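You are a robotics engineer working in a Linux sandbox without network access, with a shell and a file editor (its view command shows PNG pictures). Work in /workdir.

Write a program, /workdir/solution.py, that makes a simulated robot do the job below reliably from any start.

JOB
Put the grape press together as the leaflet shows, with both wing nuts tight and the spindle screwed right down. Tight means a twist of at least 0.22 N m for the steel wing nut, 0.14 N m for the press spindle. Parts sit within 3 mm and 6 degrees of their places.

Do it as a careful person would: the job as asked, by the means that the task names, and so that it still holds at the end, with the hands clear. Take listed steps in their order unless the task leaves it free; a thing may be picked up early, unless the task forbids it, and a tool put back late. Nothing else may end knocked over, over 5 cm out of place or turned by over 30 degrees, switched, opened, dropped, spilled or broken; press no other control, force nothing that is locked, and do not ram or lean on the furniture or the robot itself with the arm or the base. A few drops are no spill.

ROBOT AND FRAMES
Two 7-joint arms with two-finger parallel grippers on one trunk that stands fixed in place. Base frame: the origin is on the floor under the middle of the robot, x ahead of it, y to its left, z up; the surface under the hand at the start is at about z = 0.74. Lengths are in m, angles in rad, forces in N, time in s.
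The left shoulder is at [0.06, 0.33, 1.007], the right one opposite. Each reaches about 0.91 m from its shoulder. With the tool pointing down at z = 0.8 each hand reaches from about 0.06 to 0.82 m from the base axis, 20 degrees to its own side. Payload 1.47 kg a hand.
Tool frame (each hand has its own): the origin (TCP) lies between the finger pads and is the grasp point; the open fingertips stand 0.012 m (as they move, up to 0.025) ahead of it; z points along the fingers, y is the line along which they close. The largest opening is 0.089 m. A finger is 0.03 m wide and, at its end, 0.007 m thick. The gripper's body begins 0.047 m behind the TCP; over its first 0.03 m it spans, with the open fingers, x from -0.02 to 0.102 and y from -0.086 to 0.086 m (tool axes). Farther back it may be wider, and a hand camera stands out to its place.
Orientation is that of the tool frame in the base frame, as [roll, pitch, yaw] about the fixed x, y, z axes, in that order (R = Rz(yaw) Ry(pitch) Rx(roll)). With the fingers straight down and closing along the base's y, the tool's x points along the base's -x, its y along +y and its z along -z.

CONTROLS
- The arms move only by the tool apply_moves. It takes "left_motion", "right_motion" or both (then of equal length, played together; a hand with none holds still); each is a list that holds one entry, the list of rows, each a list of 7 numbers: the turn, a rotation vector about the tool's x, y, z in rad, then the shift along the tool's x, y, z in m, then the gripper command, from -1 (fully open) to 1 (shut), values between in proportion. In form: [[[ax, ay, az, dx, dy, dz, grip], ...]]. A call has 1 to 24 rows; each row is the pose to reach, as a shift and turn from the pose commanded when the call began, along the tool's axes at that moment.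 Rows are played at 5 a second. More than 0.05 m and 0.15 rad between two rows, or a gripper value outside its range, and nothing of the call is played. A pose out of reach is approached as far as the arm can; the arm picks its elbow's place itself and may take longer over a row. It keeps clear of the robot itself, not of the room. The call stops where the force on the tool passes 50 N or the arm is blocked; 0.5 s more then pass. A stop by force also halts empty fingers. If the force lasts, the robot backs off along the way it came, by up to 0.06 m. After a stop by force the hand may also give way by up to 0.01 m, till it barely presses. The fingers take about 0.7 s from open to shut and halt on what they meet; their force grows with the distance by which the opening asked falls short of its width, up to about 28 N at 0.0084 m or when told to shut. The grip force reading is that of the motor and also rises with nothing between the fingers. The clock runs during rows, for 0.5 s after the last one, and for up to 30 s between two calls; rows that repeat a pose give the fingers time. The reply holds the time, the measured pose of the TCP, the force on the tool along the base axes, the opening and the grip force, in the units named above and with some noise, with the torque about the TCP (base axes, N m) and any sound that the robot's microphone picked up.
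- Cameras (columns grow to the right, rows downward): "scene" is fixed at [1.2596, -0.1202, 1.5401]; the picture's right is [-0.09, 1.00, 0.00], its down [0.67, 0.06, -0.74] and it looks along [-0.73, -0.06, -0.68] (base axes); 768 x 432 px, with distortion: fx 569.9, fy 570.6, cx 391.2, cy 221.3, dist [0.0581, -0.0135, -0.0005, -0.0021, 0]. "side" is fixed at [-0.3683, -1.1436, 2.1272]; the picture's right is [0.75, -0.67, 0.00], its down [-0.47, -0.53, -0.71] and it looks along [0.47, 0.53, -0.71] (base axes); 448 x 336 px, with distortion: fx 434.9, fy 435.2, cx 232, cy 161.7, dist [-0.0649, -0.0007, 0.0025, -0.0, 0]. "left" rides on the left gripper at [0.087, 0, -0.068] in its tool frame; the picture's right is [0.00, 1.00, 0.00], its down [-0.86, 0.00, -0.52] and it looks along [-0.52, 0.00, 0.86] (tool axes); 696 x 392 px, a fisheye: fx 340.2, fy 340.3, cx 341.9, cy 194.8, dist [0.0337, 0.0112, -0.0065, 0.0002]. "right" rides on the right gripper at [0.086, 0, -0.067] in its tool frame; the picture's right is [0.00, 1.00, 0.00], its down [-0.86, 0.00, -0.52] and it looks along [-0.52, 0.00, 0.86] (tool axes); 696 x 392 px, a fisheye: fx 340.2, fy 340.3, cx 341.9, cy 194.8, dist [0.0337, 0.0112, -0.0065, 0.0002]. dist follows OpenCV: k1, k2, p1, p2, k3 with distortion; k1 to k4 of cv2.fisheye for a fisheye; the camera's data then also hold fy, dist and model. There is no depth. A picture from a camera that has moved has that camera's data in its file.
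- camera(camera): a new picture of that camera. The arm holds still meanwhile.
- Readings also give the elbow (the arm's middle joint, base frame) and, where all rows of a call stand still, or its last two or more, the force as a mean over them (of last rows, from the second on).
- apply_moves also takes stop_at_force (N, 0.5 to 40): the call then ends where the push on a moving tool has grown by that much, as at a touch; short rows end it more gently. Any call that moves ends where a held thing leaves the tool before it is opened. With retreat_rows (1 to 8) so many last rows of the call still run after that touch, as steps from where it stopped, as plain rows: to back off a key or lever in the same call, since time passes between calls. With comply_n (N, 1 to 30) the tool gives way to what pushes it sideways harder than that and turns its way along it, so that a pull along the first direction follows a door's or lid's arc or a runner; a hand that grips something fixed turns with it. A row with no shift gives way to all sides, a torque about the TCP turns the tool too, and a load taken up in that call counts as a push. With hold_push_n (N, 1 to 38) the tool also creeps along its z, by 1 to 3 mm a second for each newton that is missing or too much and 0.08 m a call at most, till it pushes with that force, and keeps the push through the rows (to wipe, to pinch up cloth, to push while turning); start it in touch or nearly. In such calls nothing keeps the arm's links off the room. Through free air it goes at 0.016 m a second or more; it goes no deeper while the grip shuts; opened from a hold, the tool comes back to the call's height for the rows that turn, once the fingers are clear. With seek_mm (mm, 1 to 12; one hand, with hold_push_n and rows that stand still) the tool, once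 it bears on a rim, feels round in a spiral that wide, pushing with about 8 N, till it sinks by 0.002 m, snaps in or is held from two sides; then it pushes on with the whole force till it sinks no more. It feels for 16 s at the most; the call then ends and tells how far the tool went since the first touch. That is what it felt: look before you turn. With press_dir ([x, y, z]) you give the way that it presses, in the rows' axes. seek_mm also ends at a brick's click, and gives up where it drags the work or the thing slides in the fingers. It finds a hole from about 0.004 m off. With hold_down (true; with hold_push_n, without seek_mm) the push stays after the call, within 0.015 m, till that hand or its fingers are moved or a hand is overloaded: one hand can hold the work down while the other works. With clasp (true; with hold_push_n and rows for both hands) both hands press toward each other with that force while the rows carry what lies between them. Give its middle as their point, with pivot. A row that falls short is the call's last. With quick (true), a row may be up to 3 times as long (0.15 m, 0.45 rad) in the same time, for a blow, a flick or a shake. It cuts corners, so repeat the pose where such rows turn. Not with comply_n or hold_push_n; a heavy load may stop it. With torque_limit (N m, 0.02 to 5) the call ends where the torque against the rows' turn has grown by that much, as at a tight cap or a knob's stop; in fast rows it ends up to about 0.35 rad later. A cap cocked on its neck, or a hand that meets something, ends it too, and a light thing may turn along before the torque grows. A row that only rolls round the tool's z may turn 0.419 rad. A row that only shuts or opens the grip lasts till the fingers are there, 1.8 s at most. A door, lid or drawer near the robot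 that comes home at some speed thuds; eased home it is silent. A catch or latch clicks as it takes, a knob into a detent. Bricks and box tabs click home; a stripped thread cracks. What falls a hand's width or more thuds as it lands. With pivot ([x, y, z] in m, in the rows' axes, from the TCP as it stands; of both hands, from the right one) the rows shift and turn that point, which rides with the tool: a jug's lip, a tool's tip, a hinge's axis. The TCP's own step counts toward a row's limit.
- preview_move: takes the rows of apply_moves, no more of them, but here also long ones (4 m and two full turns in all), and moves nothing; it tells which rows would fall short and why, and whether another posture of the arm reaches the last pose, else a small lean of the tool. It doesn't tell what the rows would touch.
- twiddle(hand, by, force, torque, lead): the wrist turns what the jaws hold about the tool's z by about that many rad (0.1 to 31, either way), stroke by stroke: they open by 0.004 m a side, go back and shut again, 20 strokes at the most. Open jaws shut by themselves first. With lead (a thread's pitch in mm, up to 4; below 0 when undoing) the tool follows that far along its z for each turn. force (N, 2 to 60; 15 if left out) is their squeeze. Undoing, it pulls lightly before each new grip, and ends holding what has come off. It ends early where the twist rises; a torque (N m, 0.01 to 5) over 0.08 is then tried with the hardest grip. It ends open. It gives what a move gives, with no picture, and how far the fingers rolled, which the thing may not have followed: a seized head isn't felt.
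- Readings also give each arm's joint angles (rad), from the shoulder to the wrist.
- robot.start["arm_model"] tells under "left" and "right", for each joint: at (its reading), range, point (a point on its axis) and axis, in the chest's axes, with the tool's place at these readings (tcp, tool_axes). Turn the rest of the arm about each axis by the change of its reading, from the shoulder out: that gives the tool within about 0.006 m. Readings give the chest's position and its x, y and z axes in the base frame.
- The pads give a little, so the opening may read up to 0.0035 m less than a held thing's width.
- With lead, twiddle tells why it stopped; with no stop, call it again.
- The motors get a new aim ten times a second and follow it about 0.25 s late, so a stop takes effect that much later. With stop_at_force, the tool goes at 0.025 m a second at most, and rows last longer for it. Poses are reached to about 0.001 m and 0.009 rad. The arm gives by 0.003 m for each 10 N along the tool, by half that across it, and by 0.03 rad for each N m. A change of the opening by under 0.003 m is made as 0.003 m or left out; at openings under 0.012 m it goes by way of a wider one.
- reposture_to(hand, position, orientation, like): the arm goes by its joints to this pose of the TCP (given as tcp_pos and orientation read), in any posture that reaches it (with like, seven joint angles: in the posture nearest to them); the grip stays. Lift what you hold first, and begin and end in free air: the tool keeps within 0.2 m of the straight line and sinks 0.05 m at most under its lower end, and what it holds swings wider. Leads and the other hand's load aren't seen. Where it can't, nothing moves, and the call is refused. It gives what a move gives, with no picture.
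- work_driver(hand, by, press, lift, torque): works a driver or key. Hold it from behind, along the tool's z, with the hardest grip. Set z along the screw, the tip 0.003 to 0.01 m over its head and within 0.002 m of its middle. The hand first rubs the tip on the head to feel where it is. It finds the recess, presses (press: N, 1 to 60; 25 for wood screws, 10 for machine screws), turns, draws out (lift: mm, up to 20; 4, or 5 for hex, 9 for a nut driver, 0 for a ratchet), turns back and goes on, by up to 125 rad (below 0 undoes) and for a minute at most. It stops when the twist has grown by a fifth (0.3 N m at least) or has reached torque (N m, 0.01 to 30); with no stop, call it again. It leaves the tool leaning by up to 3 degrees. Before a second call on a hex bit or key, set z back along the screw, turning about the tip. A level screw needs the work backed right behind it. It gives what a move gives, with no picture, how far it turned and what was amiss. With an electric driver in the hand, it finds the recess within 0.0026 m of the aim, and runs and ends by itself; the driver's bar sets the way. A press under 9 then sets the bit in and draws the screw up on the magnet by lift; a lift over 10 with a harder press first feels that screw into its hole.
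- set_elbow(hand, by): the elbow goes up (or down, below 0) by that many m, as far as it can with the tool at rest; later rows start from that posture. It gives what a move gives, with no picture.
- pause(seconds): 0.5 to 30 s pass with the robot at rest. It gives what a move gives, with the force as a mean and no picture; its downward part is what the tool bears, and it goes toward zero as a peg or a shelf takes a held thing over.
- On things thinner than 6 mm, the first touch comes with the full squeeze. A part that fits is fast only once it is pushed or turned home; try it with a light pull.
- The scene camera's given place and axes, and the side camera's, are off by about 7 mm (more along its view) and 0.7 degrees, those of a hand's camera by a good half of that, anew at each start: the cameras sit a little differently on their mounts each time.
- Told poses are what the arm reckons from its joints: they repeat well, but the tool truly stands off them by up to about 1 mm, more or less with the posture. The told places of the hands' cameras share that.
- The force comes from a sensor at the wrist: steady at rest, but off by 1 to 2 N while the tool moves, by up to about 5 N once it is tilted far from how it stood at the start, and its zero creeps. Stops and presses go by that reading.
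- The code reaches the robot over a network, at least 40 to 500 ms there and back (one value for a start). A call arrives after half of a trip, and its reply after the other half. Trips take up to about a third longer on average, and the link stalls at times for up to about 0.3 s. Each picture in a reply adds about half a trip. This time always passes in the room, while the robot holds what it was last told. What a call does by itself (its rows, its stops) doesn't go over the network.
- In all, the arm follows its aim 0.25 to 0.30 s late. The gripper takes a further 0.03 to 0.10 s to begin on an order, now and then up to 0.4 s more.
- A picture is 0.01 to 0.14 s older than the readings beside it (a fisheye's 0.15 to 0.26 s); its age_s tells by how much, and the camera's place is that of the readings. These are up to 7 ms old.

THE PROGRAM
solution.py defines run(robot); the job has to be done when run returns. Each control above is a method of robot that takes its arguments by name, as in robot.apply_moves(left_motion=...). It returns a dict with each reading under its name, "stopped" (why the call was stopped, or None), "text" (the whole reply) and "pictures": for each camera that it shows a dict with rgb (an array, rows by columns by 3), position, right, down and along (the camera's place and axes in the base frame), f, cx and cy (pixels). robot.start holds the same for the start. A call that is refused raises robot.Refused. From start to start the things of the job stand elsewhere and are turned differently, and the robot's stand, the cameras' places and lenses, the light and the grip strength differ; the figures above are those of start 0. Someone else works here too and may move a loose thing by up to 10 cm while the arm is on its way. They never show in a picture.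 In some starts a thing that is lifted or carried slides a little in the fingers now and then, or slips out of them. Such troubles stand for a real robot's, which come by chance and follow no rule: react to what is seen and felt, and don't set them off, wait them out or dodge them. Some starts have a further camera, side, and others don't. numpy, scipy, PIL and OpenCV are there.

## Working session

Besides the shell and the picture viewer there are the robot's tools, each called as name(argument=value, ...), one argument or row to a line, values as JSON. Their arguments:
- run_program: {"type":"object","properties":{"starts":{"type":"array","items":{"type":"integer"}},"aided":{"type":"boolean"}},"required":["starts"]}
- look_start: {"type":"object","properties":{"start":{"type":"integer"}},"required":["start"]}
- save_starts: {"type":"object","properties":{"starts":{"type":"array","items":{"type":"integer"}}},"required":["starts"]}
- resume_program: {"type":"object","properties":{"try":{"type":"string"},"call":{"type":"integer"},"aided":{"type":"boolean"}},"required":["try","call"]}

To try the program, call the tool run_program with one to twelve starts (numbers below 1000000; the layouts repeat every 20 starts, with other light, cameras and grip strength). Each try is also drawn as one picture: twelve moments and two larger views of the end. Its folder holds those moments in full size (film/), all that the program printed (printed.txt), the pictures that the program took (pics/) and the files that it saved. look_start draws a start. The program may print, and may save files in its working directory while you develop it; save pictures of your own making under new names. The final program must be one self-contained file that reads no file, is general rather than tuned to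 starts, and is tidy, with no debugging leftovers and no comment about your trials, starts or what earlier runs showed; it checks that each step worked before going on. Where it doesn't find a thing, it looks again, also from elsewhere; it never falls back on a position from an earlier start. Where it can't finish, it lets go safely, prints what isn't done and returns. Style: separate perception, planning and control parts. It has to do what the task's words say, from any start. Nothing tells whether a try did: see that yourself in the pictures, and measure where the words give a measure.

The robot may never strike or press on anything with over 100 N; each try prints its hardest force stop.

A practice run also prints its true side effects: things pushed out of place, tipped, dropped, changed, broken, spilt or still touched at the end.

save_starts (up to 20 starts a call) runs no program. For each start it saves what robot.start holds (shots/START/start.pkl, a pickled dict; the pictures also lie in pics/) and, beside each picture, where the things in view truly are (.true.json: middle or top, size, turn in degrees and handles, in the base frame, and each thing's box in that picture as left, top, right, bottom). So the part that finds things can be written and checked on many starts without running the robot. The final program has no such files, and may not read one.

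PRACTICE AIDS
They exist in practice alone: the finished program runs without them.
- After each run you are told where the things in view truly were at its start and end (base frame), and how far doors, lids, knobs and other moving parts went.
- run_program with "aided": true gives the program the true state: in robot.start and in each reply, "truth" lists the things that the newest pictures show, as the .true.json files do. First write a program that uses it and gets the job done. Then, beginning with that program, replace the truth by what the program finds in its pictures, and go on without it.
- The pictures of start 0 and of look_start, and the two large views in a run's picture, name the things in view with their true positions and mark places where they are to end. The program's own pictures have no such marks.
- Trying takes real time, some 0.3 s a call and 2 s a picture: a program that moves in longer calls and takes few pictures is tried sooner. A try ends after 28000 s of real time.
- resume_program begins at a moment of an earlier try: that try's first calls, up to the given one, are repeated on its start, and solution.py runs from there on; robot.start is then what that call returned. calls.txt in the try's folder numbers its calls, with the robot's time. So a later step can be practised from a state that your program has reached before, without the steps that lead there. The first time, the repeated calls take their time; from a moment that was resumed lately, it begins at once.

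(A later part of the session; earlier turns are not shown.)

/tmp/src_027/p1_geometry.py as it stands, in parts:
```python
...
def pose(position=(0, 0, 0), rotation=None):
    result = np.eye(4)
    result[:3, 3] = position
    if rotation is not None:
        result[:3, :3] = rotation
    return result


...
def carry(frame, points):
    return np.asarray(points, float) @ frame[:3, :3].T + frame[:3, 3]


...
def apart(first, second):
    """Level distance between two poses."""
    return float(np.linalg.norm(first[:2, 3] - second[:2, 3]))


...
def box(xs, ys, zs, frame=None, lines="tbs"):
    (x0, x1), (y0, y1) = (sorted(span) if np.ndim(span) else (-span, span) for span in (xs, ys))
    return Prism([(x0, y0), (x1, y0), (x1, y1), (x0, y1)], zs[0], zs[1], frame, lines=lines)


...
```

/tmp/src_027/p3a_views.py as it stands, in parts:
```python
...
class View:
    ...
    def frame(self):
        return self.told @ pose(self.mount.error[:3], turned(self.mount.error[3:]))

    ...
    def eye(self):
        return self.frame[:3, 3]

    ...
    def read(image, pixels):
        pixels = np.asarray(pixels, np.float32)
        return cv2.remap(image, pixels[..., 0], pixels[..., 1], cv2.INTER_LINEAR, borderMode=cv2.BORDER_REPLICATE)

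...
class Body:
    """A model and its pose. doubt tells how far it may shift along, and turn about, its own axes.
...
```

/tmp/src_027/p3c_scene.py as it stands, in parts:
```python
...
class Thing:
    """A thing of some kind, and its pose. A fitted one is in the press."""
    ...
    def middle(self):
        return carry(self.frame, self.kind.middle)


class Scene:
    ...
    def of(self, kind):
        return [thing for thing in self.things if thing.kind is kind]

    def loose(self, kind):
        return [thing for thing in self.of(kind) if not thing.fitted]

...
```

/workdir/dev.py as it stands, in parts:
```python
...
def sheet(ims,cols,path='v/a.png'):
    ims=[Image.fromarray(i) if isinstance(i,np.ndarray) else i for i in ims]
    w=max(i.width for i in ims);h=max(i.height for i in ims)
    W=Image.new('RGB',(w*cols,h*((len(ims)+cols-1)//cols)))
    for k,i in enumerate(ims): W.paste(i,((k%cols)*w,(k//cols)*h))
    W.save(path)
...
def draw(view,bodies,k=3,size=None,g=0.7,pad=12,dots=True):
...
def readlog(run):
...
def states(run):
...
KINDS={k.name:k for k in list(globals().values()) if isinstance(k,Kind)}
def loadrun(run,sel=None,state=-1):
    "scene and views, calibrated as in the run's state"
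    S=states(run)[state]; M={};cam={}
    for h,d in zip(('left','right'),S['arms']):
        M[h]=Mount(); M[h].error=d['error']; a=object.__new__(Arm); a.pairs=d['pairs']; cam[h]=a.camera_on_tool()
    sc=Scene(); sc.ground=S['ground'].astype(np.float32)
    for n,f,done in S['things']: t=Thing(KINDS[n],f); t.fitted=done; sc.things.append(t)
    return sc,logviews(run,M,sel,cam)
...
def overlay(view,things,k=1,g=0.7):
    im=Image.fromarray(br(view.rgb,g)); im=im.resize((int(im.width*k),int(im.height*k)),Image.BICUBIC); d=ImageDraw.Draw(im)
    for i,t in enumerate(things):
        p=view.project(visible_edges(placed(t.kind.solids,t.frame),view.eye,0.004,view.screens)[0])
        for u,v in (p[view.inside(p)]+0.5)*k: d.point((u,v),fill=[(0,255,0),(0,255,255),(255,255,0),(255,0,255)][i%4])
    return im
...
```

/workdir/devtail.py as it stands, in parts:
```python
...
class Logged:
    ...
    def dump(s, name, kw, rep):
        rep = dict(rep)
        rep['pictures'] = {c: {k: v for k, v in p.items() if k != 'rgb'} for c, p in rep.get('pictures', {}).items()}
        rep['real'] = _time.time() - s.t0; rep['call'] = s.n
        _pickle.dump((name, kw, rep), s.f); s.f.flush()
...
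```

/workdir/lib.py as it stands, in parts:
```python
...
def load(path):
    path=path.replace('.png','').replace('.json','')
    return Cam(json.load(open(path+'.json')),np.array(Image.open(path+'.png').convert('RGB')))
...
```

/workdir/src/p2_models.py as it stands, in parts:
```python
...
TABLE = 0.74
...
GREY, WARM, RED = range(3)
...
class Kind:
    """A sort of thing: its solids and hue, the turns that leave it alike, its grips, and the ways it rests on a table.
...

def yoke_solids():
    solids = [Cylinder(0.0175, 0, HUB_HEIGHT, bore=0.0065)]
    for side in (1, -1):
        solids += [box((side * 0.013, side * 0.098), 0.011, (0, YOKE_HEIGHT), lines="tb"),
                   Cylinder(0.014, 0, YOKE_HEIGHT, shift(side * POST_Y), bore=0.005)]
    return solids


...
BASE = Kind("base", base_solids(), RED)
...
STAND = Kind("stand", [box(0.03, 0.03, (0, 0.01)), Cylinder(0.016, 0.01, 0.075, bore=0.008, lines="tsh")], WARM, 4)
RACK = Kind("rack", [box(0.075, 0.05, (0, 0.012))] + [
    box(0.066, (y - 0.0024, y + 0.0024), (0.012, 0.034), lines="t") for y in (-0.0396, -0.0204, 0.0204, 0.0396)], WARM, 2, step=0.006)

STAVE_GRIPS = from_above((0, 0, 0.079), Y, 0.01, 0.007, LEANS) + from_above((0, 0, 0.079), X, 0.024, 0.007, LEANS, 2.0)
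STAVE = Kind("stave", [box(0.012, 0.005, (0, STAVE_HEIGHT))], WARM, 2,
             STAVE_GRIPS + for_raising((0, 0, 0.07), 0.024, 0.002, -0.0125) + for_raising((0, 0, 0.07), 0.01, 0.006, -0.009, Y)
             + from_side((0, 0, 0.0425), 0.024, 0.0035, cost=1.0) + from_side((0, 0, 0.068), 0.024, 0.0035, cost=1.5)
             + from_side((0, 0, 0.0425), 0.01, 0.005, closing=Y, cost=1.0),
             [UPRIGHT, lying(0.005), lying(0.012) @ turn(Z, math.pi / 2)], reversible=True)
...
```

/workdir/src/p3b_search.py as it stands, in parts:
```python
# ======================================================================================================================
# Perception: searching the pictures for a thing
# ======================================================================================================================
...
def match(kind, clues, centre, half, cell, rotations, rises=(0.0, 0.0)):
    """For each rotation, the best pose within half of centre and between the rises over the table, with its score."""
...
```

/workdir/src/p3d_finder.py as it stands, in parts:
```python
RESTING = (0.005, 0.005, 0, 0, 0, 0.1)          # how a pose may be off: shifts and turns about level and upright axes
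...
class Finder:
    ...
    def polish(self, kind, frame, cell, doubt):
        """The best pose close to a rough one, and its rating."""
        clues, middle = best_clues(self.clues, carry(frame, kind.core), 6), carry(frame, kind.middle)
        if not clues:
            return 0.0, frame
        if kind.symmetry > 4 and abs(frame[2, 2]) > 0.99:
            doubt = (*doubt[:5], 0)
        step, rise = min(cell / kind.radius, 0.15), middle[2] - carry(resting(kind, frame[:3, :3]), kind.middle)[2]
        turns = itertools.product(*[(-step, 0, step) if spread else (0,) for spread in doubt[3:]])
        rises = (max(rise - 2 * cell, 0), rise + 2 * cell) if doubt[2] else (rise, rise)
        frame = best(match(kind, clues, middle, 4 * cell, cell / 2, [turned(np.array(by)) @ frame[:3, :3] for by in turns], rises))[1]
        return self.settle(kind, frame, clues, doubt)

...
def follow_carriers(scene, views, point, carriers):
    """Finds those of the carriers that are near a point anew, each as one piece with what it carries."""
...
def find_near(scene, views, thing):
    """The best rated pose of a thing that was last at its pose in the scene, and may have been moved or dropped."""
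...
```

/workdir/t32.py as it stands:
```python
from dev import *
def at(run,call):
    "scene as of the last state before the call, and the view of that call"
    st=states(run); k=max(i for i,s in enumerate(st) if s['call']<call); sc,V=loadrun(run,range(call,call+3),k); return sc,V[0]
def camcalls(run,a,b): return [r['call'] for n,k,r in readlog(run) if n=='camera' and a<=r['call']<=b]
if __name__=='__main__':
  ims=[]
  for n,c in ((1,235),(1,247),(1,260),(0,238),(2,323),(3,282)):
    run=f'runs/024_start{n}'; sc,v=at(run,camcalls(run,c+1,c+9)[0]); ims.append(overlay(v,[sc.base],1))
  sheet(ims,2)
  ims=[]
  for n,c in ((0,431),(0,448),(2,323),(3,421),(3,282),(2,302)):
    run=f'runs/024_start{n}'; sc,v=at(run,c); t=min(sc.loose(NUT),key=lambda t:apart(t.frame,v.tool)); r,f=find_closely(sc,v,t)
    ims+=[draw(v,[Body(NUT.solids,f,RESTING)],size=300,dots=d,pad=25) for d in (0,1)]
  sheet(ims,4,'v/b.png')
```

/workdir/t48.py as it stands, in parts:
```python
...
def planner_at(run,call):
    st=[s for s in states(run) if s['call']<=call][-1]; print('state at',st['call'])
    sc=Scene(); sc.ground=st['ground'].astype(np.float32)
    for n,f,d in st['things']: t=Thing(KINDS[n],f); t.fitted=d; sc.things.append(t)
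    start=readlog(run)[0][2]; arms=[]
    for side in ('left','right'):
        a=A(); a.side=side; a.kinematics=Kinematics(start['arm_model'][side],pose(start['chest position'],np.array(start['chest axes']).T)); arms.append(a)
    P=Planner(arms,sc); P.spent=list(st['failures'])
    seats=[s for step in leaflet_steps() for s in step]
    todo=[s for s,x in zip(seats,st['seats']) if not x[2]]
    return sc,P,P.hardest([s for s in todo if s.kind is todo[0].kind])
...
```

```bash
cd /workdir && cat > t53.py <<'E'
from dev import *
for run,c in (('024_start2',288),('025_start12',573),('025_start12',593),('025_start13',263),('026_start19',135),('027_start16',78),('028_start102',298),('028_start105',245),('029_start121',436),('029_start127',269),('029_start127',708),('029_start128',651),('029_start128',757),('029_start130',325),('029_start136',614)):
    L=[(n,k,r) for n,k,r in readlog('runs/'+run) if c-6<=r['call']<=c and n=='apply_moves']
    side='left' if 'left_motion' in L[-1][1] else 'right'
    L=[x for x in L if side+'_motion' in x[1]]
    k=min(i for i,(n,kw,r) in enumerate(L) if kw[side+'_motion'][0][0][6]==1)
    p0=np.array(L[k][2][side+'_tcp_pos']); p1=np.array(L[-1][2][side+'_tcp_pos'])
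    print(run,c,'moved',(1000*(p1-p0)).round(),'dt %.1f'%(L[-1][2]['time']-L[k][2]['time']),[round(r[side+'_width'],4) for n,kw,r in L[k:]],(L[-1][2]['stopped'] or '')[:30],L[-1][2].get('heard'))
E
python3 t53.py; awk '/call 359/{p=1} p' runs/029_start127/notes.txt | cut -c1-150 | grep -v "in hand\|base 0\|lowered\|seated" | sed -n 1,34p
```

```text
024_start2 288 moved [-0. -0. 27.] dt 1.1 [0.0472, 0.0] stopped in row 1 (left hand):  None
025_start12 573 moved [ 0.  0. 28.] dt 1.4 [0.0199, 0.0] stopped in row 1 (left hand):  None
025_start12 593 moved [ -7.  21. 176.] dt 4.8 [0.0199, 0.0199, 0.0] stopped in row 7 (left hand):  None
025_start13 263 moved [-0. -0. 28.] dt 1.6 [0.034, 0.0348, 0.0] stopped in row 1 (left hand):  None
026_start19 135 moved [ 0.  0. 33.] dt 3.3 [0.0112, 0.0069, 0.0] stopped in row 1 (right hand): None
027_start16 78 moved [ 0.  1. 29.] dt 1.7 [0.0216, 0.0221, 0.0] stopped in row 1 (right hand): None
028_start102 298 moved [ -1. -21. 112.] dt 4.3 [0.0471, 0.0471, 0.0] stopped in row 5 (right hand): None
028_start105 245 moved [  7. 116. 173.] dt 4.0 [0.0216, 0.0216, 0.0] stopped in row 9 (right hand): thud
029_start121 436 moved [-0.  0. 28.] dt 1.2 [0.0221, 0.0] stopped in row 1 (right hand): None
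029_start127 269 moved [ 0.  0. 28.] dt 0.8 [0.0099, 0.0]  None
029_start127 708 moved [-6. 23. 38.] dt 3.6 [0.0472, 0.0472, 0.0] stopped in row 9 (left hand):  None
029_start128 651 moved [  1.  97. 159.] dt 2.6 [0.0221, 0.0221, 0.0] stopped in row 6 (right hand): None
029_start128 757 moved [ 0. -1. 28.] dt 1.7 [0.048, 0.0475, 0.0] stopped in row 1 (right hand): None
029_start130 325 moved [-10. -83. 176.] dt 3.6 [0.0239, 0.0239, 0.0] stopped in row 7 (right hand): None
029_start136 614 moved [-34. -62.  37.] dt 4.7 [0.0472, 0.0472, 0.0] stopped in row 14 (right hand) None
TROUBLE no grip reaches the stave call 359
  carrier rack 0.41 [ 0.153 -0.205  0.   ]
  located stave 0.33 [0.452 0.23  0.761] up [ 0.533 -0.843  0.079] was [0.447 0.218 0.759] t 932.1
  stock stave 0.35 [ 0.504 -0.286  0.745] 2.98 [0. 1. 0.]
  carrier rack 0.44 [-0.119  0.119  0.   ]
  located stave 0.30 [ 0.52  -0.315  0.764] up [0.346 0.935 0.079] was [ 0.504 -0.286  0.745] t 1036.2
    re-park left [-0.602  0.328  1.117  1.599 -0.293  1.4   -1.031]
  stock stave 0.47 [ 0.496 -0.319  0.745] 2.94 [0. 1. 0.]
  carrier rack 0.44 [-0.019  0.119  0.   ]
  located stave 0.42 [ 0.538 -0.217  0.765] up [ 0.356 -0.935 -0.009] was [ 0.496 -0.319  0.745] t 1152.4
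  shove stave [0.074 0.031 0.   ] gap -0.0002
  located stave 0.44 [ 0.538 -0.193  0.764] up [ 0.644 -0.765 -0.004] was [ 0.612 -0.186  0.765] t 1191.5
  shove stave [ 0.046 -0.019  0.   ] gap 0.0001
  carrier rack 0.08 [-129.093 -114.156   -0.   ]
  located stave 0.47 [ 0.589 -0.221  0.768] up [ 0.793 -0.609 -0.002] was [ 0.585 -0.212  0.764] t 1230.5
  [487] apply_moves stopped in row 5 (right hand): the force on the tool changed by as muc 
  shove stave [0.01  0.023 0.   ] gap 0.0160
  carrier rack 0.09 [-128.972  -69.403   -0.   ]
  located stave 0.50 [ 0.646 -0.3    0.765] up [ 0.435 -0.9   -0.003] was [ 0.589 -0.221  0.768] t 1266.6
  shove stave [-0.035  0.035  0.   ] gap 0.0001
  located stave 0.49 [ 0.608 -0.266  0.768] up [ 0.332 -0.943  0.001] was [ 0.611 -0.265  0.765] t 1308.6
  take stave right grip 13 cost 8.3 rating 0.46 moved [-1.789 -4.488  0.   ] t 1322.0 j3 0.2 call 508
  [509] apply_moves stopped in row 10 (right hand): the force on the tool changed by as mu 
    pinch gap 0.0016 width 0.0272 [ 0.32 -0.26  1.05]
TROUBLE the fingers did not get hold of the stave call 511
  located stave 0.52 [ 0.605 -0.265  0.765] up [ 0.214 -0.977  0.011] was [ 0.606 -0.271  0.768] t 1344.5
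  take stave right grip 17 cost 12.1 rating 0.52 moved [-0.062 -1.146 -0.   ] t 1357.8 j3 -0.1 call 522
    pinch gap -0.0000 width 0.0275 [ 0.41 -0.17  1.13]
TROUBLE the fingers did not get hold of the stave call 524
  located stave 0.50 [ 0.601 -0.265  0.765] up [ 0.217 -0.976  0.012] was [ 0.605 -0.267  0.765] t 1378.1
GAVE UP the stave could not be fitted call 532
  take hoop left grip 0 cost 0.8 rating 0.62 moved [ 0.51  -0.304  0.   ] t 1394.5 j3 0.3 call 537
    pinch gap -0.0002 width 0.0160 [ 0.16 -0.29  0.29]
DROP hoop at [0.624 0.001 0.883] call 542
```

```bash
cd /workdir && cat > t54.py <<'E'
from t32 import *
run='runs/029_start127'
ims=[]
for a,b in ((326,336),(400,425)):
    cs=camcalls(run,a,b)[-3:]; print(cs)
    for c in cs:
        sc,v=at(run,c); r=min(sc.of(RACK),key=lambda t:apart(t.frame,v.tool))
        ims.append(draw(v,[Body(RACK.solids,r.frame,RESTING)],size=420,dots=(len(ims)%3==1),pad=10))
sheet(ims,3)
E
python3 t54.py
```

```text
[330, 332, 334]
[421, 423, 425]
```

View /workdir/v/a.png

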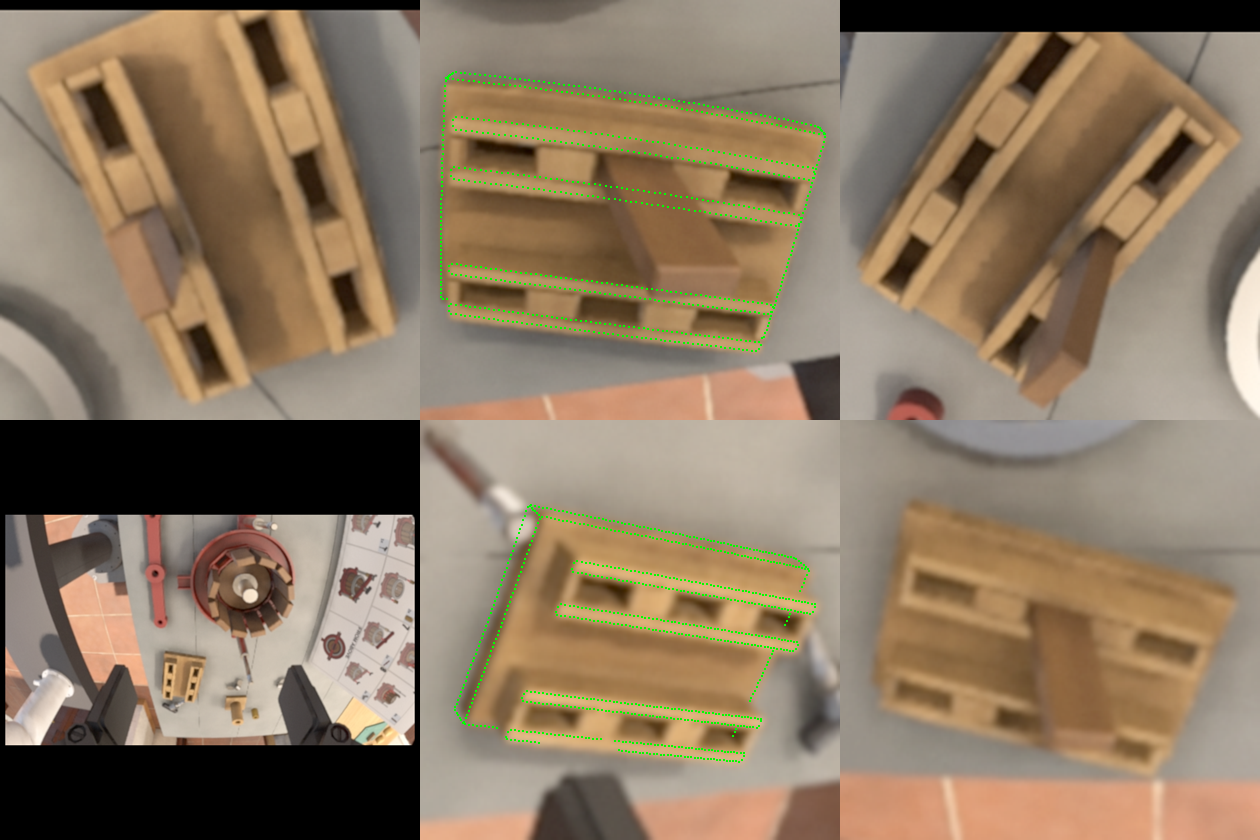

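```bash
cd /workdir && cp -r src /tmp/src_029 && cat > t55.py <<'E'
"replay of locate events: t55.py [index...]"
from t32 import *
import re
def cases():
    if os.path.exists('v/cases.pkl'): return pickle.load(open('v/cases.pkl','rb'))
    out=[]
    for run in sorted(glob.glob('runs/02[89]*')):
        L=readlog(run); st=states(run); trouble=False; take=None
        for line in open(run+'/notes.txt'):
            if line.startswith('TROUBLE') or 'shove' in line: trouble=True
            if line.startswith('  take'): take=int(line.split()[-1])
            m=re.match(r'  located (.*) (\d\.\d\d) \[(.*?)\] up \[(.*?)\] was \[(.*?)\] t (\S+)',line)
            if m:
                if trouble:
                    t=float(m[6]); c=max(r['call'] for n,k,r in L if r.get('time',1e9)<=t+.01)
                    cams=[r['call'] for n,k,r in L if n=='camera' and r['call']<=c+1][-3:]
                    out.append(dict(run=run,kind=m[1],rating=float(m[2]),pos=np.array(m[3].split(),float),up=np.array(m[4].split(),float),was=np.array(m[5].split(),float),cams=cams,take=take,
                        at=[np.array(r['pictures'][k['camera']]['position']) for n,k,r in L if r['call']==take and n=='camera']))
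                trouble=False
    pickle.dump(out,open('v/cases.pkl','wb')); return out
def setup(c):
    st=states(c['run']); k=max(i for i,s in enumerate(st) if s['call']<c['cams'][0]); sc,V=loadrun(c['run'],c['cams'],k); kind=KINDS[c['kind']]
    ref=c['was'] if st[k]['call']>c['take'] or not c['at'] else None
    pool=sc.loose(kind) or sc.of(kind)
    if not pool: t=Thing(kind,np.eye(4))
    else:
        if ref is None:
            v=loadrun(c['run'],[c['take']],k)[1][0]; ref=carry(v.tool,(0,0,.0))-Z*.05
        t=min(pool,key=lambda t:np.linalg.norm((t.middle-ref)[:2])); sc.things.remove(t)
    t.frame=pose(c['was'],t.frame[:3,:3]); return sc,V,t
def replay(c):
    sc,V,t=setup(c); target=np.r_[t.middle[:2],TABLE+.02]
    follow_carriers(sc,V,target,sc.of(BASE)+sc.of(RACK))
    return sc,V,t,find_near(sc,V,t)
if __name__=='__main__':
    C=cases()
    if not sys.argv[1:]:
        for i,c in enumerate(C): print(i,c['run'][5:].replace('_start',':'),c['cams'][0],c['kind'],c['rating'],c['pos'],c['up'].round(1))
    ims=[]; note=lambda *a:None
    import dev; dev.note=note
    for i in map(int,sys.argv[1:]):
        c=C[i]; t0=time.time(); sc,V,t,(r,f)=replay(c)
        print(i,c['kind'],'old %.2f'%c['rating'],c['pos'],'new %.2f'%r,f[:3,3].round(3),f[2,:3].round(2),'%.0fs'%(time.time()-t0),flush=True)
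        for v in V:
            im=draw(v,[Body(t.kind.solids,f,RESTING,step=.004)],size=200,pad=25); ImageDraw.Draw(im).text((2,2),'%d %.2f'%(i,r),fill=(255,255,0)); ims.append(im)
    if ims: sheet(ims,9 if len(ims)>18 else 6)
E
python3 t55.py | cut -c1-90
```

```text
0 028:101 144 stave 0.61 [ 0.691 -0.155  0.77 ] [ 0. -0.  1.]
1 028:101 184 stave 0.55 [ 0.662 -0.155  0.77 ] [-0.  0.  1.]
2 028:101 418 wing nut 0.5 [ 0.792 -0.406  0.749] [0.3 1.  0. ]
3 028:101 426 wing nut 0.5 [ 0.792 -0.406  0.749] [0.3 1.  0. ]
4 028:101 434 wing nut 0.49 [ 0.792 -0.406  0.749] [0.3 1.  0. ]
5 028:101 442 wing nut 0.51 [ 0.792 -0.406  0.749] [0.3 1.  0. ]
6 028:101 450 wing nut 0.5 [ 0.792 -0.406  0.749] [ 0.3  1.  -0. ]
7 028:101 458 wing nut 0.5 [ 0.792 -0.406  0.749] [ 0.3  1.  -0. ]
8 028:101 466 wing nut 0.49 [ 0.792 -0.406  0.749] [0.3 1.  0. ]
9 028:101 474 wing nut 0.48 [ 0.792 -0.406  0.749] [-0.3 -1.  -0. ]
10 028:101 482 wing nut 0.51 [ 0.792 -0.406  0.749] [0.3 1.  0. ]
11 028:101 490 wing nut 0.48 [ 0.792 -0.406  0.749] [ 0.3  1.  -0. ]
12 028:101 498 wing nut 0.51 [ 0.792 -0.406  0.749] [0.3 1.  0. ]
13 028:101 506 wing nut 0.49 [ 0.792 -0.406  0.749] [ 0.3  1.  -0. ]
14 028:101 514 wing nut 0.49 [ 0.792 -0.406  0.749] [0.3 1.  0. ]
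15 028:101 522 wing nut 0.51 [ 0.792 -0.406  0.749] [0.3 1.  0. ]
16 028:101 530 wing nut 0.48 [ 0.792 -0.406  0.749] [0.3 1.  0. ]
17 028:102 277 wing nut 0.5 [ 0.684 -0.434  0.754] [-0.   0.9 -0.5]
18 028:102 302 wing nut 0.43 [ 0.748 -0.03   0.754] [ 0.   0.9 -0.5]
19 028:102 452 wing nut 0.47 [ 0.716 -0.048  0.754] [ 0.   0.9 -0.5]
20 028:102 601 spindle 0.46 [ 0.577 -0.456  0.746] [0.2 1.  0.1]
21 028:102 677 spindle 0.51 [ 0.625 -0.207  0.855] [-0.   0.1  1. ]
22 028:105 222 hoop 0.68 [0.737 0.148 0.74 ] [-0. -0.  1.]
23 028:105 249 collar 0.61 [ 0.632 -0.296  0.751] [-0.  1.  0.]
24 029:121 109 stave 0.56 [ 0.73  -0.115  0.77 ] [-0. -0.  1.]
25 029:121 141 stave 0.5 [ 0.715 -0.141  0.77 ] [0. 0. 1.]
26 029:121 202 stave 0.65 [ 0.539 -0.281  0.745] [ 0.  1. -0.]
27 029:121 267 hoop 0.51 [0.675 0.006 0.846] [0.1 1.  0.1]
28 029:121 274 hoop 0.54 [0.676 0.007 0.846] [0.1 1.  0.1]
29 029:121 281 hoop 0.52 [0.676 0.006 0.846] [0.1 1.  0.1]
30 029:121 288 hoop 0.53 [0.676 0.006 0.846] [0.1 1.  0.1]
31 029:121 295 hoop 0.53 [0.676 0.006 0.846] [-0.1  1.   0.1]
32 029:121 302 hoop 0.53 [0.676 0.007 0.846] [-0.1  1.   0.1]
33 029:121 309 hoop 0.52 [0.676 0.006 0.846] [-0.1  1.   0.1]
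34 029:121 339 collar 0.71 [ 0.691 -0.57   0.74 ] [-0.  0.  1.]
35 029:121 355 collar 0.62 [ 0.655 -0.524  0.751] [ 0.  1. -0.]
36 029:121 370 collar 0.73 [ 0.814 -0.304  0.74 ] [0. 0. 1.]
37 029:121 398 collar 0.7 [ 0.771 -0.27   0.74 ] [ 0. -0.  1.]
38 029:121 426 collar 0.69 [ 0.771 -0.269  0.74 ] [-0.  0.  1.]
39 029:121 440 collar 0.54 [ 0.786 -0.262  0.751] [0. 1. 0.]
40 029:121 510 yoke 0.66 [ 0.474 -0.021  0.74 ] [0. 0. 1.]
41 029:121 531 yoke 0.57 [ 0.67  -0.101  0.9  ] [ 0.2 -0.   1. ]
42 029:121 546 yoke 0.58 [ 0.671 -0.101  0.9  ] [ 0.2 -0.   1. ]
43 029:121 561 yoke 0.59 [ 0.67  -0.101  0.9  ] [ 0.2 -0.   1. ]
44 029:121 576 yoke 0.58 [ 0.668 -0.101  0.9  ] [ 0.2 -0.   1. ]
45 029:121 591 yoke 0.59 [ 0.668 -0.102  0.9  ] [ 0.2 -0.   1. ]
46 029:121 606 yoke 0.58 [ 0.667 -0.102  0.9  ] [ 0.2 -0.   1. ]
47 029:127 69 plate 0.6 [0.614 0.449 0.74 ] [-0.  0.  1.]
48 029:127 84 plate 0.61 [0.614 0.45  0.74 ] [-0.  0.  1.]
49 029:127 102 plate 0.71 [0.625 0.001 0.774] [-0.  0.  1.]
50 029:127 134 stave 0.55 [0.553 0.15  0.74 ] [-0.  0.  1.]
51 029:127 156 stave 0.45 [ 0.681 -0.014  0.769] [-0. -0.  1.]
52 029:127 244 stave 0.52 [ 0.61  -0.055  0.769] [ 0. -0.  1.]
53 029:127 274 stave 0.45 [0.522 0.246 0.776] [0. 0. 1.]
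54 029:127 287 stave 0.47 [0.522 0.246 0.769] [-0.  0.  1.]
55 029:127 314 stave 0.5 [0.522 0.244 0.762] [0. 0. 1.]
56 029:127 330 stave 0.51 [0.447 0.218 0.759] [ 0.5 -0.8  0.1]
57 029:127 364 stave 0.33 [0.452 0.23  0.761] [ 0.5 -0.8  0.1]
58 029:127 469 stave 0.44 [ 0.538 -0.193  0.764] [ 0.6 -0.8 -0. ]
59 029:127 480 stave 0.47 [ 0.589 -0.221  0.768] [ 0.8 -0.6 -0. ]
60 029:127 490 stave 0.5 [ 0.646 -0.3    0.765] [ 0.4 -0.9 -0. ]
61 029:127 501 stave 0.49 [ 0.608 -0.266  0.768] [ 0.3 -0.9  0. ]
62 029:127 515 stave 0.52 [ 0.605 -0.265  0.765] [ 0.2 -1.   0. ]
63 029:127 528 stave 0.5 [ 0.601 -0.265  0.765] [ 0.2 -1.   0. ]
64 029:127 547 hoop 0.57 [0.626 0.    0.843] [ 0. -0.  1.]
65 029:127 558 collar 0.65 [ 0.642 -0.474  0.74 ] [-0. -0.  1.]
66 029:127 573 collar 0.63 [ 0.642 -0.473  0.74 ] [0. 0. 1.]
67 029:127 588 collar 0.63 [ 0.641 -0.473  0.74 ] [-0. -0.  1.]
68 029:127 630 yoke 0.58 [0.465 0.015 0.74 ] [-0.  0.  1.]
69 029:127 685 wing nut 0.42 [ 0.677 -0.021  0.867] [ 0.4 -0.9 -0. ]
70 029:127 714 wing nut 0.45 [ 0.468 -0.052  0.74 ] [ 0. -0.  1.]
71 029:127 736 wing nut 0.23 [0.676 0.104 0.74 ] [-0.  0.  1.]
72 029:127 751 wing nut 0.35 [0.659 0.052 0.83 ] [0.8 0.1 0.5]
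73 029:127 759 wing nut 0.24 [0.679 0.001 0.796] [ 0.9 -0.2 -0.4]
74 029:128 72 plate 0.4 [ 0.436 -0.211  0.818] [-0.   0.9 -0.3]
75 029:128 80 plate 0.47 [ 0.435 -0.212  0.819] [ 0.1  0.9 -0.4]
76 029:128 88 plate 0.48 [ 0.435 -0.211  0.819] [ 0.1  0.9 -0.3]
77 029:128 96 plate 0.49 [ 0.435 -0.211  0.819] [ 0.2  0.9 -0.3]
78 029:128 104 plate 0.48 [ 0.435 -0.212  0.819] [-0.1  0.9 -0.4]
79 029:128 112 plate 0.48 [ 0.435 -0.212  0.819] [-0.1  0.9 -0.4]
80 029:128 120 plate 0.5 [ 0.435 -0.212  0.819] [-0.1  0.9 -0.4]
81 029:128 257 stave 0.4 [ 0.356 -0.384  0.768] [ 0.1 -1.   0. ]
82 029:128 265 stave 0.43 [ 0.376 -0.43   0.74 ] [-0. -0.  1.]
83 029:128 273 stave 0.49 [ 0.399 -0.496  0.759] [ 1.  -0.2  0. ]
84 029:128 288 stave 0.47 [ 0.378 -0.419  0.745] [0. 1. 0.]
85 029:128 304 stave 0.6 [ 0.356 -0.491  0.754] [-0.  0.  1.]
86 029:128 312 stave 0.29 [ 0.338 -0.479  0.74 ] [-0.  0.  1.]
87 029:128 339 stave 0.47 [ 0.345 -0.587  0.754] [ 0.9 -0.4  0.4]
88 029:128 349 stave 0.37 [ 0.417 -0.497  0.75 ] [ 0.4 -0.9  0.2]
89 029:128 357 stave 0.47 [ 0.4   -0.491  0.767] [ 0.4 -0.9 -0. ]
90 029:128 367 stave 0.47 [ 0.309 -0.451  0.768] [ 0.3  1.  -0. ]
91 029:128 378 stave 0.54 [ 0.31  -0.504  0.775] [0.4 0.9 0. ]
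92 029:128 388 stave 0.41 [ 0.365 -0.537  0.759] [ 1.  -0.2  0.1]
93 029:128 396 stave 0.55 [ 0.369 -0.536  0.761] [ 1. -0.  0.]
94 029:128 404 stave 0.52 [ 0.369 -0.535  0.76 ] [ 1. -0.  0.]
95 029:128 412 stave 0.51 [ 0.369 -0.536  0.76 ] [ 1. -0.  0.]
96 029:128 478 stave 0.53 [ 0.303 -0.495  0.754] [-0.  0.  1.]
97 029:128 486 stave 0.56 [ 0.303 -0.495  0.754] [-0.  0.  1.]
98 029:128 494 stave 0.56 [ 0.303 -0.494  0.753] [-0. -0.  1.]
99 029:128 502 stave 0.56 [ 0.303 -0.495  0.754] [-0.  0.  1.]
100 029:128 510 stave 0.59 [ 0.303 -0.494  0.754] [-0. -0.  1.]
101 029:128 518 stave 0.56 [ 0.303 -0.494  0.753] [-0. -0.  1.]
102 029:128 538 hoop 0.61 [ 0.472 -0.155  0.844] [-0.  0.  1.]
103 029:128 555 hoop 0.57 [ 0.44  -0.143  0.829] [0.1 0.7 0.7]
104 029:128 566 hoop 0.6 [ 0.441 -0.141  0.828] [0.1 0.7 0.7]
105 029:128 577 hoop 0.59 [ 0.441 -0.141  0.828] [0.1 0.7 0.7]
106 029:128 588 hoop 0.59 [ 0.441 -0.14   0.827] [0.  0.7 0.7]
107 029:128 600 hoop 0.6 [ 0.441 -0.142  0.826] [0.  0.6 0.8]
108 029:128 611 hoop 0.25 [ 0.443 -0.141  0.82 ] [-0.1  0.3 -0.9]
109 029:128 641 collar 0.67 [ 0.476 -0.411  0.74 ] [-0.  0.  1.]
110 029:128 655 collar 0.64 [ 0.467 -0.404  0.751] [ 0.  1. -0.]
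111 029:128 715 yoke 0.67 [ 0.283 -0.197  0.74 ] [-0.  0.  1.]
112 029:128 762 wing nut 0.42 [ 0.666 -0.316  0.754] [-0.   0.9 -0.5]
113 029:128 938 wing nut 0.57 [0.538 0.131 0.749] [0.3 1.  0. ]
114 029:128 955 wing nut 0.52 [0.529 0.137 0.749] [-0.3  1.   0. ]
115 029:128 976 wing nut 0.47 [ 0.382 -0.309  0.749] [0.3 1.  0. ]
116 029:128 998 wing nut 0.53 [ 0.382 -0.312  0.749] [-0.3  1.   0. ]
117 029:128 1078 spindle 0.4 [ 0.425 -0.044  0.798] [ 0.8  0.3 -0.4]
118 029:128 1085 spindle 0.26 [ 0.432 -0.05   0.818] [ 0.8  0.2 -0.6]
119 029:128 1219 spindle 0.32 [0.847 0.456 0.745] [ 0.3 -0.2  0.9]
120 029:129 78 plate 0.31 [0.483 0.076 0.775] [-0.1  0.7  0.7]
121 029:129 138 plate 0.3 [ 0.71  -0.744  0.828] [ 0.1  1.  -0.2]
122 029:129 244 plate 0.37 [ 0.739 -0.723  0.816] [-0.   1.  -0.2]
123 029:130 69 plate 0.52 [0.708 0.271 0.742] [ 0. -0.  1.]
124 029:130 87 plate 0.16 [ 0.46  -0.024  0.906] [-0.   0.5 -0.8]
125 029:130 214 stave 0.46 [0.479 0.012 0.745] [-0.  1. -0.]
126 029:130 243 stave 0.43 [ 0.509 -0.48   0.74 ] [-0.  0.  1.]
127 029:130 265 stave 0.49 [ 0.507 -0.48   0.753] [-0.  0.  1.]
128 029:130 329 stave 0.57 [ 0.483 -0.051  0.745] [ 0.  -0.9  0.4]
129 029:130 579 wing nut 0.54 [ 0.809 -0.473  0.749] [ 0.3  1.  -0. ]
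130 029:130 590 wing nut 0.55 [ 0.779 -0.522  0.749] [-0.3  1.   0. ]
131 029:130 620 wing nut 0.53 [ 0.434 -0.278  0.749] [0.3 1.  0. ]
132 029:131 165 stave 0.46 [ 0.442 -0.518  0.774] [ 0. -0.  1.]
133 029:131 178 stave 0.46 [ 0.441 -0.518  0.769] [0. 0. 1.]
134 029:131 239 stave 0.44 [ 0.441 -0.517  0.758] [ 0. -0.  1.]
135 029:131 278 collar 0.57 [ 0.585 -0.563  0.74 ] [0. 0. 1.]
136 029:131 288 collar 0.61 [ 0.499 -0.598  0.74 ] [-0. -0.  1.]
137 029:131 486 wing nut 0.25 [ 0.672 -0.446  0.756] [0.9 0.2 0.4]
138 029:136 139 stave 0.67 [ 0.585 -0.285  0.745] [ 0.  1. -0.]
139 029:136 208 stave 0.52 [0.508 0.032 0.763] [ 1.  -0.2 -0. ]
140 029:136 232 stave 0.69 [ 0.565 -0.285  0.745] [ 0.  1. -0.]
141 029:136 275 stave 0.48 [0.562 0.071 0.764] [ 0.9 -0.3 -0. ]
142 029:136 286 stave 0.47 [0.65  0.045 0.74 ] [-0.  0.  1.]
143 029:136 320 hoop 0.61 [ 0.574 -0.152  0.843] [-0.  0.  1.]
144 029:136 362 yoke 0.65 [ 0.406 -0.165  0.74 ] [-0. -0.  1.]
145 029:136 379 yoke 0.67 [ 0.407 -0.165  0.74 ] [-0. -0.  1.]
146 029:136 425 wing nut 0.46 [0.49  0.153 0.754] [ 0.   0.9 -0.5]
147 029:136 590 wing nut 0.47 [0.486 0.155 0.749] [0.3 1.  0. ]
148 029:136 620 wing nut 0.44 [0.524 0.202 0.754] [-0.   0.9 -0.5]
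149 029:136 781 spindle 0.47 [0.529 0.07  0.744] [0.2 1.  0.1]
150 029:136 788 spindle 0.46 [0.527 0.068 0.75 ] [-0.  1.  0.]
151 029:136 804 spindle 0.46 [0.524 0.059 0.75 ] [-0.  1.  0.]
152 029:136 820 spindle 0.49 [0.512 0.052 0.743] [0.3 1.  0.1]
153 029:136 836 spindle 0.54 [0.51  0.027 0.75 ] [0. 1. 0.]
154 029:136 849 spindle 0.49 [0.511 0.03  0.75 ] [ 0.  1. -0.]
155 029:136 862 spindle 0.46 [0.553 0.012 0.744] [0.2 1.  0.1]
156 029:136 872 spindle 0.49 [0.554 0.012 0.75 ] [0. 1. 0.]
157 029:137 69 plate 0.68 [0.476 0.387 0.74 ] [-0.  0.  1.]
158 029:137 84 plate 0.67 [0.477 0.389 0.74 ] [0. 0. 1.]
159 029:137 205 stave 0.59 [ 0.488 -0.262  0.78 ] [0.  1.  0.1]
160 029:137 280 hoop 0.69 [0.555 0.169 0.74 ] [-0. -0.  1.]
161 029:137 320 collar 0.59 [ 0.38 -0.33  0.74] [-0. -0.  1.]
162 029:137 353 yoke 0.67 [ 0.336 -0.129  0.74 ] [-0.  0.  1.]
163 029:137 414 wing nut 0.59 [ 0.704 -0.362  0.74 ] [ 0. -0.  1.]
164 029:137 571 wing nut 0.5 [ 0.651 -0.332  0.74 ] [-0. -0.  1.]
165 029:137 717 spindle 0.57 [ 0.634 -0.256  0.746] [ 0.2 -1.   0.1]
```

```bash
cd /workdir && python3 - <<'E'
import re
p='src/p2_models.py'; s=open(p).read()
old=s[s.index('RACK = Kind("rack"'):s.index('STAVE_GRIPS =')]
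new='''RACK = Kind("rack", rack_solids(), WARM, 2, step=0.005)

'''
s=s.replace(old,new)
s=s.replace('''def yoke_solids():''','''def rack_solids():
    """A board with two rows of slots, between rails and blocks."""
    solids = [box(0.075, 0.05, (0, 0.012))]
    for side in (1, -1):
        solids += [box(0.066, (side * y - 0.0024, side * y + 0.0024), (0.012, 0.034), lines="tb") for y in (0.0204, 0.0396)]
        solids += [box(xs, (side * 0.0228, side * 0.0372), (0.012, 0.034), lines="t")
                   for xs in ((-0.066, -0.062), (-0.034, -0.014), (0.014, 0.034), (0.062, 0.066))]
    return solids


def yoke_solids():''')
open(p,'w').write(s)
p='src/p3d_finder.py'; s=open(p).read()
s=s.replace("rises = (max(rise - 2 * cell, 0), rise + 2 * cell) if doubt[2] else (rise, rise)","rises = np.maximum((rise - 2 * cell, rise + 2 * cell), 0) if doubt[2] else (rise, rise)")
open(p,'w').write(s)
E
cat > t54.py <<'E'
from t55 import *
C=cases(); ims=[]
for i in (56,81,139):
    sc,V,t=setup(C[i]); follow_carriers(sc,V,t.middle,sc.of(RACK))
    for v in V:
        r=min(sc.of(RACK),key=lambda r:apart(r.frame,t.frame))
        ims.append(draw(v,[Body(RACK.solids,r.frame,RESTING,step=.003)],size=400,dots=(len(ims)%3!=0),pad=10))
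sheet(ims,3)
E
python3 t54.py
```

```text
  carrier rack 0.42 [-0.9188  0.1309  0.    ]
  carrier rack 0.24 [-56.1729 -17.8768  -0.    ]
  carrier rack 0.53 [ 0.0298 -0.9756  0.    ]
```

View /workdir/v/a.png

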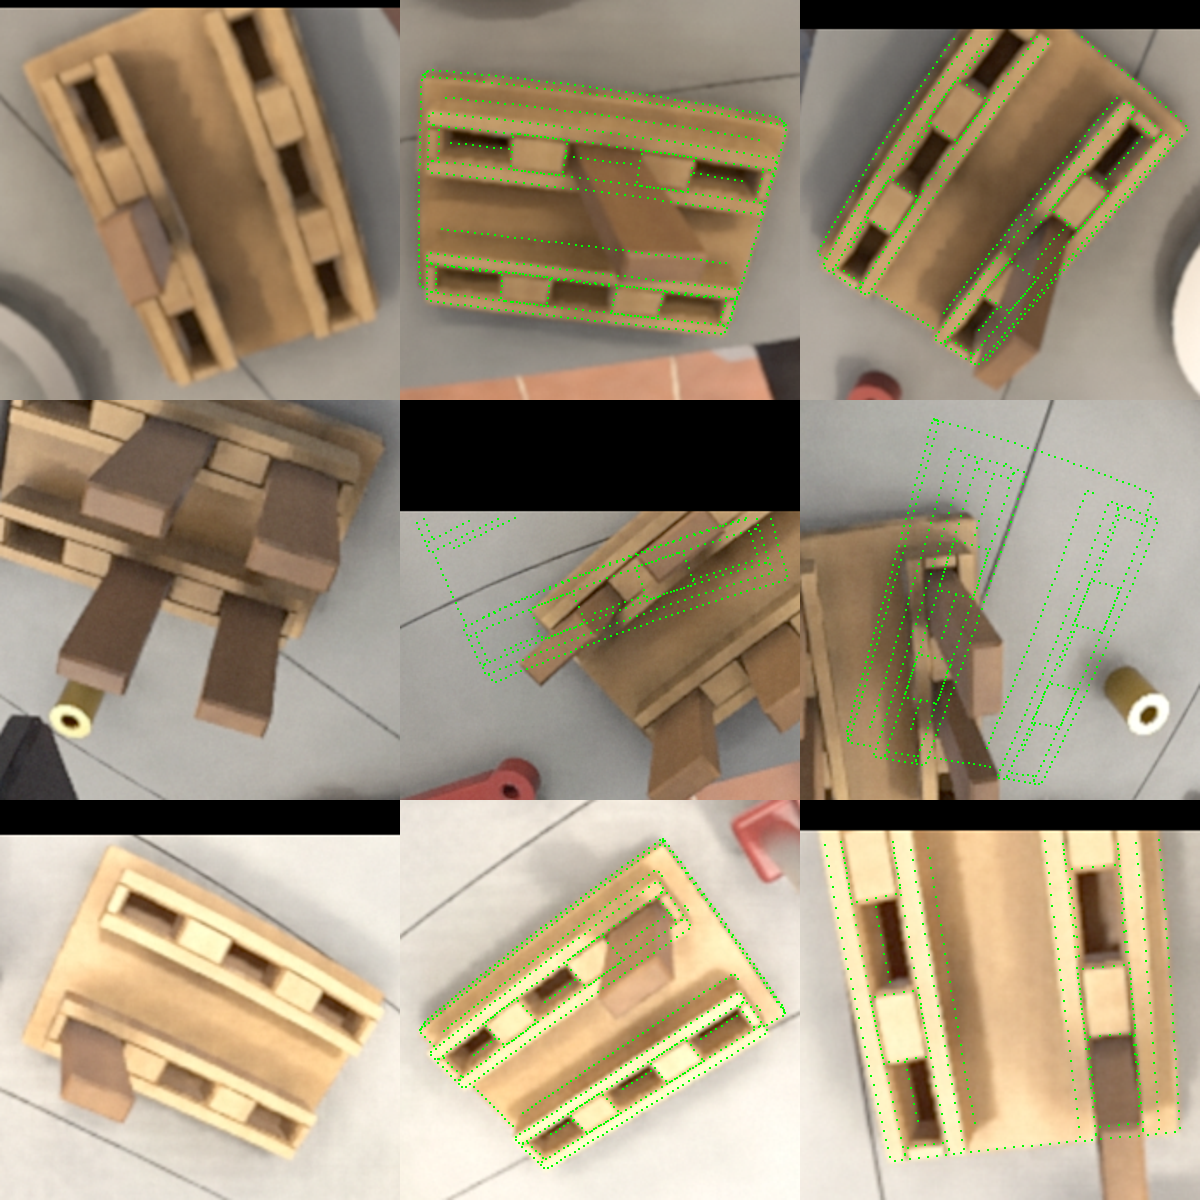

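```bash
cd /workdir && grep -n "" runs/029_start128/notes.txt | cut -c1-150 | grep -v "in hand\|base 0\|lowered\|seated" | awk '/call 2[0-9][0-9]/{p=1} p' | sed -n 1,50p; cat > t54.py <<'E'
from t55 import *
run='runs/029_start128'; ims=[]
cs=camcalls(run,235,262); print(cs)
for c in cs[-6:]:
    sc,v=at(run,c); ims.append(overlay(v,sc.of(RACK)+sc.loose(STAVE)))
sheet(ims,2)
E
python3 t54.py
```

```text
100:  take stave right grip 0 cost 0.9 rating 0.56 moved [0. 0. 0.] t 598.2 j3 0.2 call 208
101:    pinch gap 0.0009 width 0.0100 [ 0.15  0.05 -0.06]
104:  [215] apply_moves stopped in row 19 (right hand): the force on the tool changed by as mu 
107:  carrier rack 0.51 [ 0.239 -0.812  0.   ]
108:  located stave 0.61 [ 0.423 -0.392  0.754] up [ 0.006 -0.006  1.   ] was [ 0.422 -0.392  0.754] t 639.1
109:  carrier rack 0.52 [-0.121  0.069 -0.   ]
110:  located stave 0.55 [ 0.362 -0.395  0.754] up [0.001 0.001 1.   ] was [ 0.362 -0.395  0.754] t 665.1
111:  carrier rack 0.50 [ 0.091 -0.102  0.   ]
112:  located stave 0.57 [ 0.421 -0.345  0.754] up [-0.002  0.004  1.   ] was [ 0.421 -0.345  0.754] t 690.2
113:  carrier rack 0.51 [-0.035  0.104  0.   ]
114:  located stave 0.57 [ 0.361 -0.347  0.753] up [ 0.001 -0.002  1.   ] was [ 0.361 -0.347  0.754] t 715.3
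115:  shove stave [-0.057 -0.057  0.   ] gap -0.0021
116:  carrier rack 0.23 [-55.867 -18.414  -0.   ]
117:  located stave 0.40 [ 0.356 -0.384  0.768] up [ 0.109 -0.994  0.002] was [ 0.304 -0.403  0.753] t 791.3
118:TROUBLE no grip reaches the stave call 261
119:  carrier rack 0.11 [-75.015 -53.349  -0.   ]
120:  located stave 0.43 [ 0.376 -0.43   0.74 ] up [-0. -0.  1.] was [ 0.423 -0.392  0.754] t 842.5
121:TROUBLE no grip reaches the stave call 269
122:  carrier rack 0.13 [-43.388 -18.143  -0.   ]
123:  located stave 0.49 [ 0.399 -0.496  0.759] up [ 0.97  -0.245  0.011] was [ 0.362 -0.395  0.754] t 893.9
124:  shove stave [ 0.057 -0.057  0.   ] gap -0.0030
125:  carrier rack 0.31 [-56.846 -17.523  -0.   ]
126:  located stave 0.47 [ 0.378 -0.419  0.745] up [0. 1. 0.] was [ 0.477 -0.402  0.754] t 962.9
127:  shove stave [-0.031 -0.074  0.   ] gap -0.0032
128:  carrier rack 0.14 [-17.399 -95.524  -0.   ]
129:  located stave 0.60 [ 0.356 -0.491  0.754] up [-0.001  0.001  1.   ] was [ 0.325 -0.458  0.768] t 1028.6
130:TROUBLE no grip reaches the stave call 308
131:  carrier rack 0.12 [ -65.661 -110.63    -0.   ]
132:  located stave 0.29 [ 0.338 -0.479  0.74 ] up [-0.  0.  1.] was [ 0.376 -0.43   0.74 ] t 1068.8
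133:TROUBLE no grip reaches the stave call 316
134:GAVE UP the stave could not be fitted call 316
135:  take stave right grip 0 cost 0.7 rating 0.66 moved [ 2.836 -4.571 -0.   ] t 1090.5 j3 0.0 call 320
136:    pinch gap 0.0002 width 0.0100 [0.44 0.08 0.3 ]
139:  [326] apply_moves stopped in row 11 (right hand): the force on the tool changed by as mu 
141:  [327] apply_moves  {'the right tool went since the first touch': [-0.0004, 0.0002, -0.0021]}
142:  [328] apply_moves stopped in row 4 (right hand): the force on the tool changed by as muc 
143:    sought gap 0.0199 [0.3 0.2 1.1]
146:  [332] apply_moves stopped in row 20 (right hand): the force on the tool changed by as mu 
149:TROUBLE no grip reaches the stave call 335
150:  carrier rack 0.17 [-15.318 -96.996  -0.   ]
151:  located stave 0.47 [ 0.345 -0.587  0.754] up [ 0.853 -0.38   0.358] was [ 0.378 -0.419  0.745] t 1161.5
152:  shove stave [0.01  0.023 0.   ] gap 0.0001
153:  located stave 0.37 [ 0.417 -0.497  0.75 ] up [ 0.395 -0.901  0.177] was [ 0.354 -0.564  0.754] t 1198.6
154:TROUBLE no grip reaches the stave call 353
155:  carrier rack 0.11 [-16.137 -80.999  -0.   ]
156:  located stave 0.47 [ 0.4   -0.491  0.767] up [ 0.365 -0.931 -0.007] was [ 0.417 -0.497  0.75 ] t 1224.8
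157:  [364] apply_moves stopped in row 4 (right hand): the force on the tool changed by as muc 
158:  shove stave [0.057 0.057 0.   ] gap 0.0221
159:  carrier rack 0.13 [ -54.87  -113.866   -0.   ]
160:  located stave 0.47 [ 0.309 -0.451  0.768] up [ 0.292  0.956 -0.009] was [ 0.4   -0.491  0.767] t 1257.7
[235, 237, 239, 242, 244, 246, 257, 259, 261]
```

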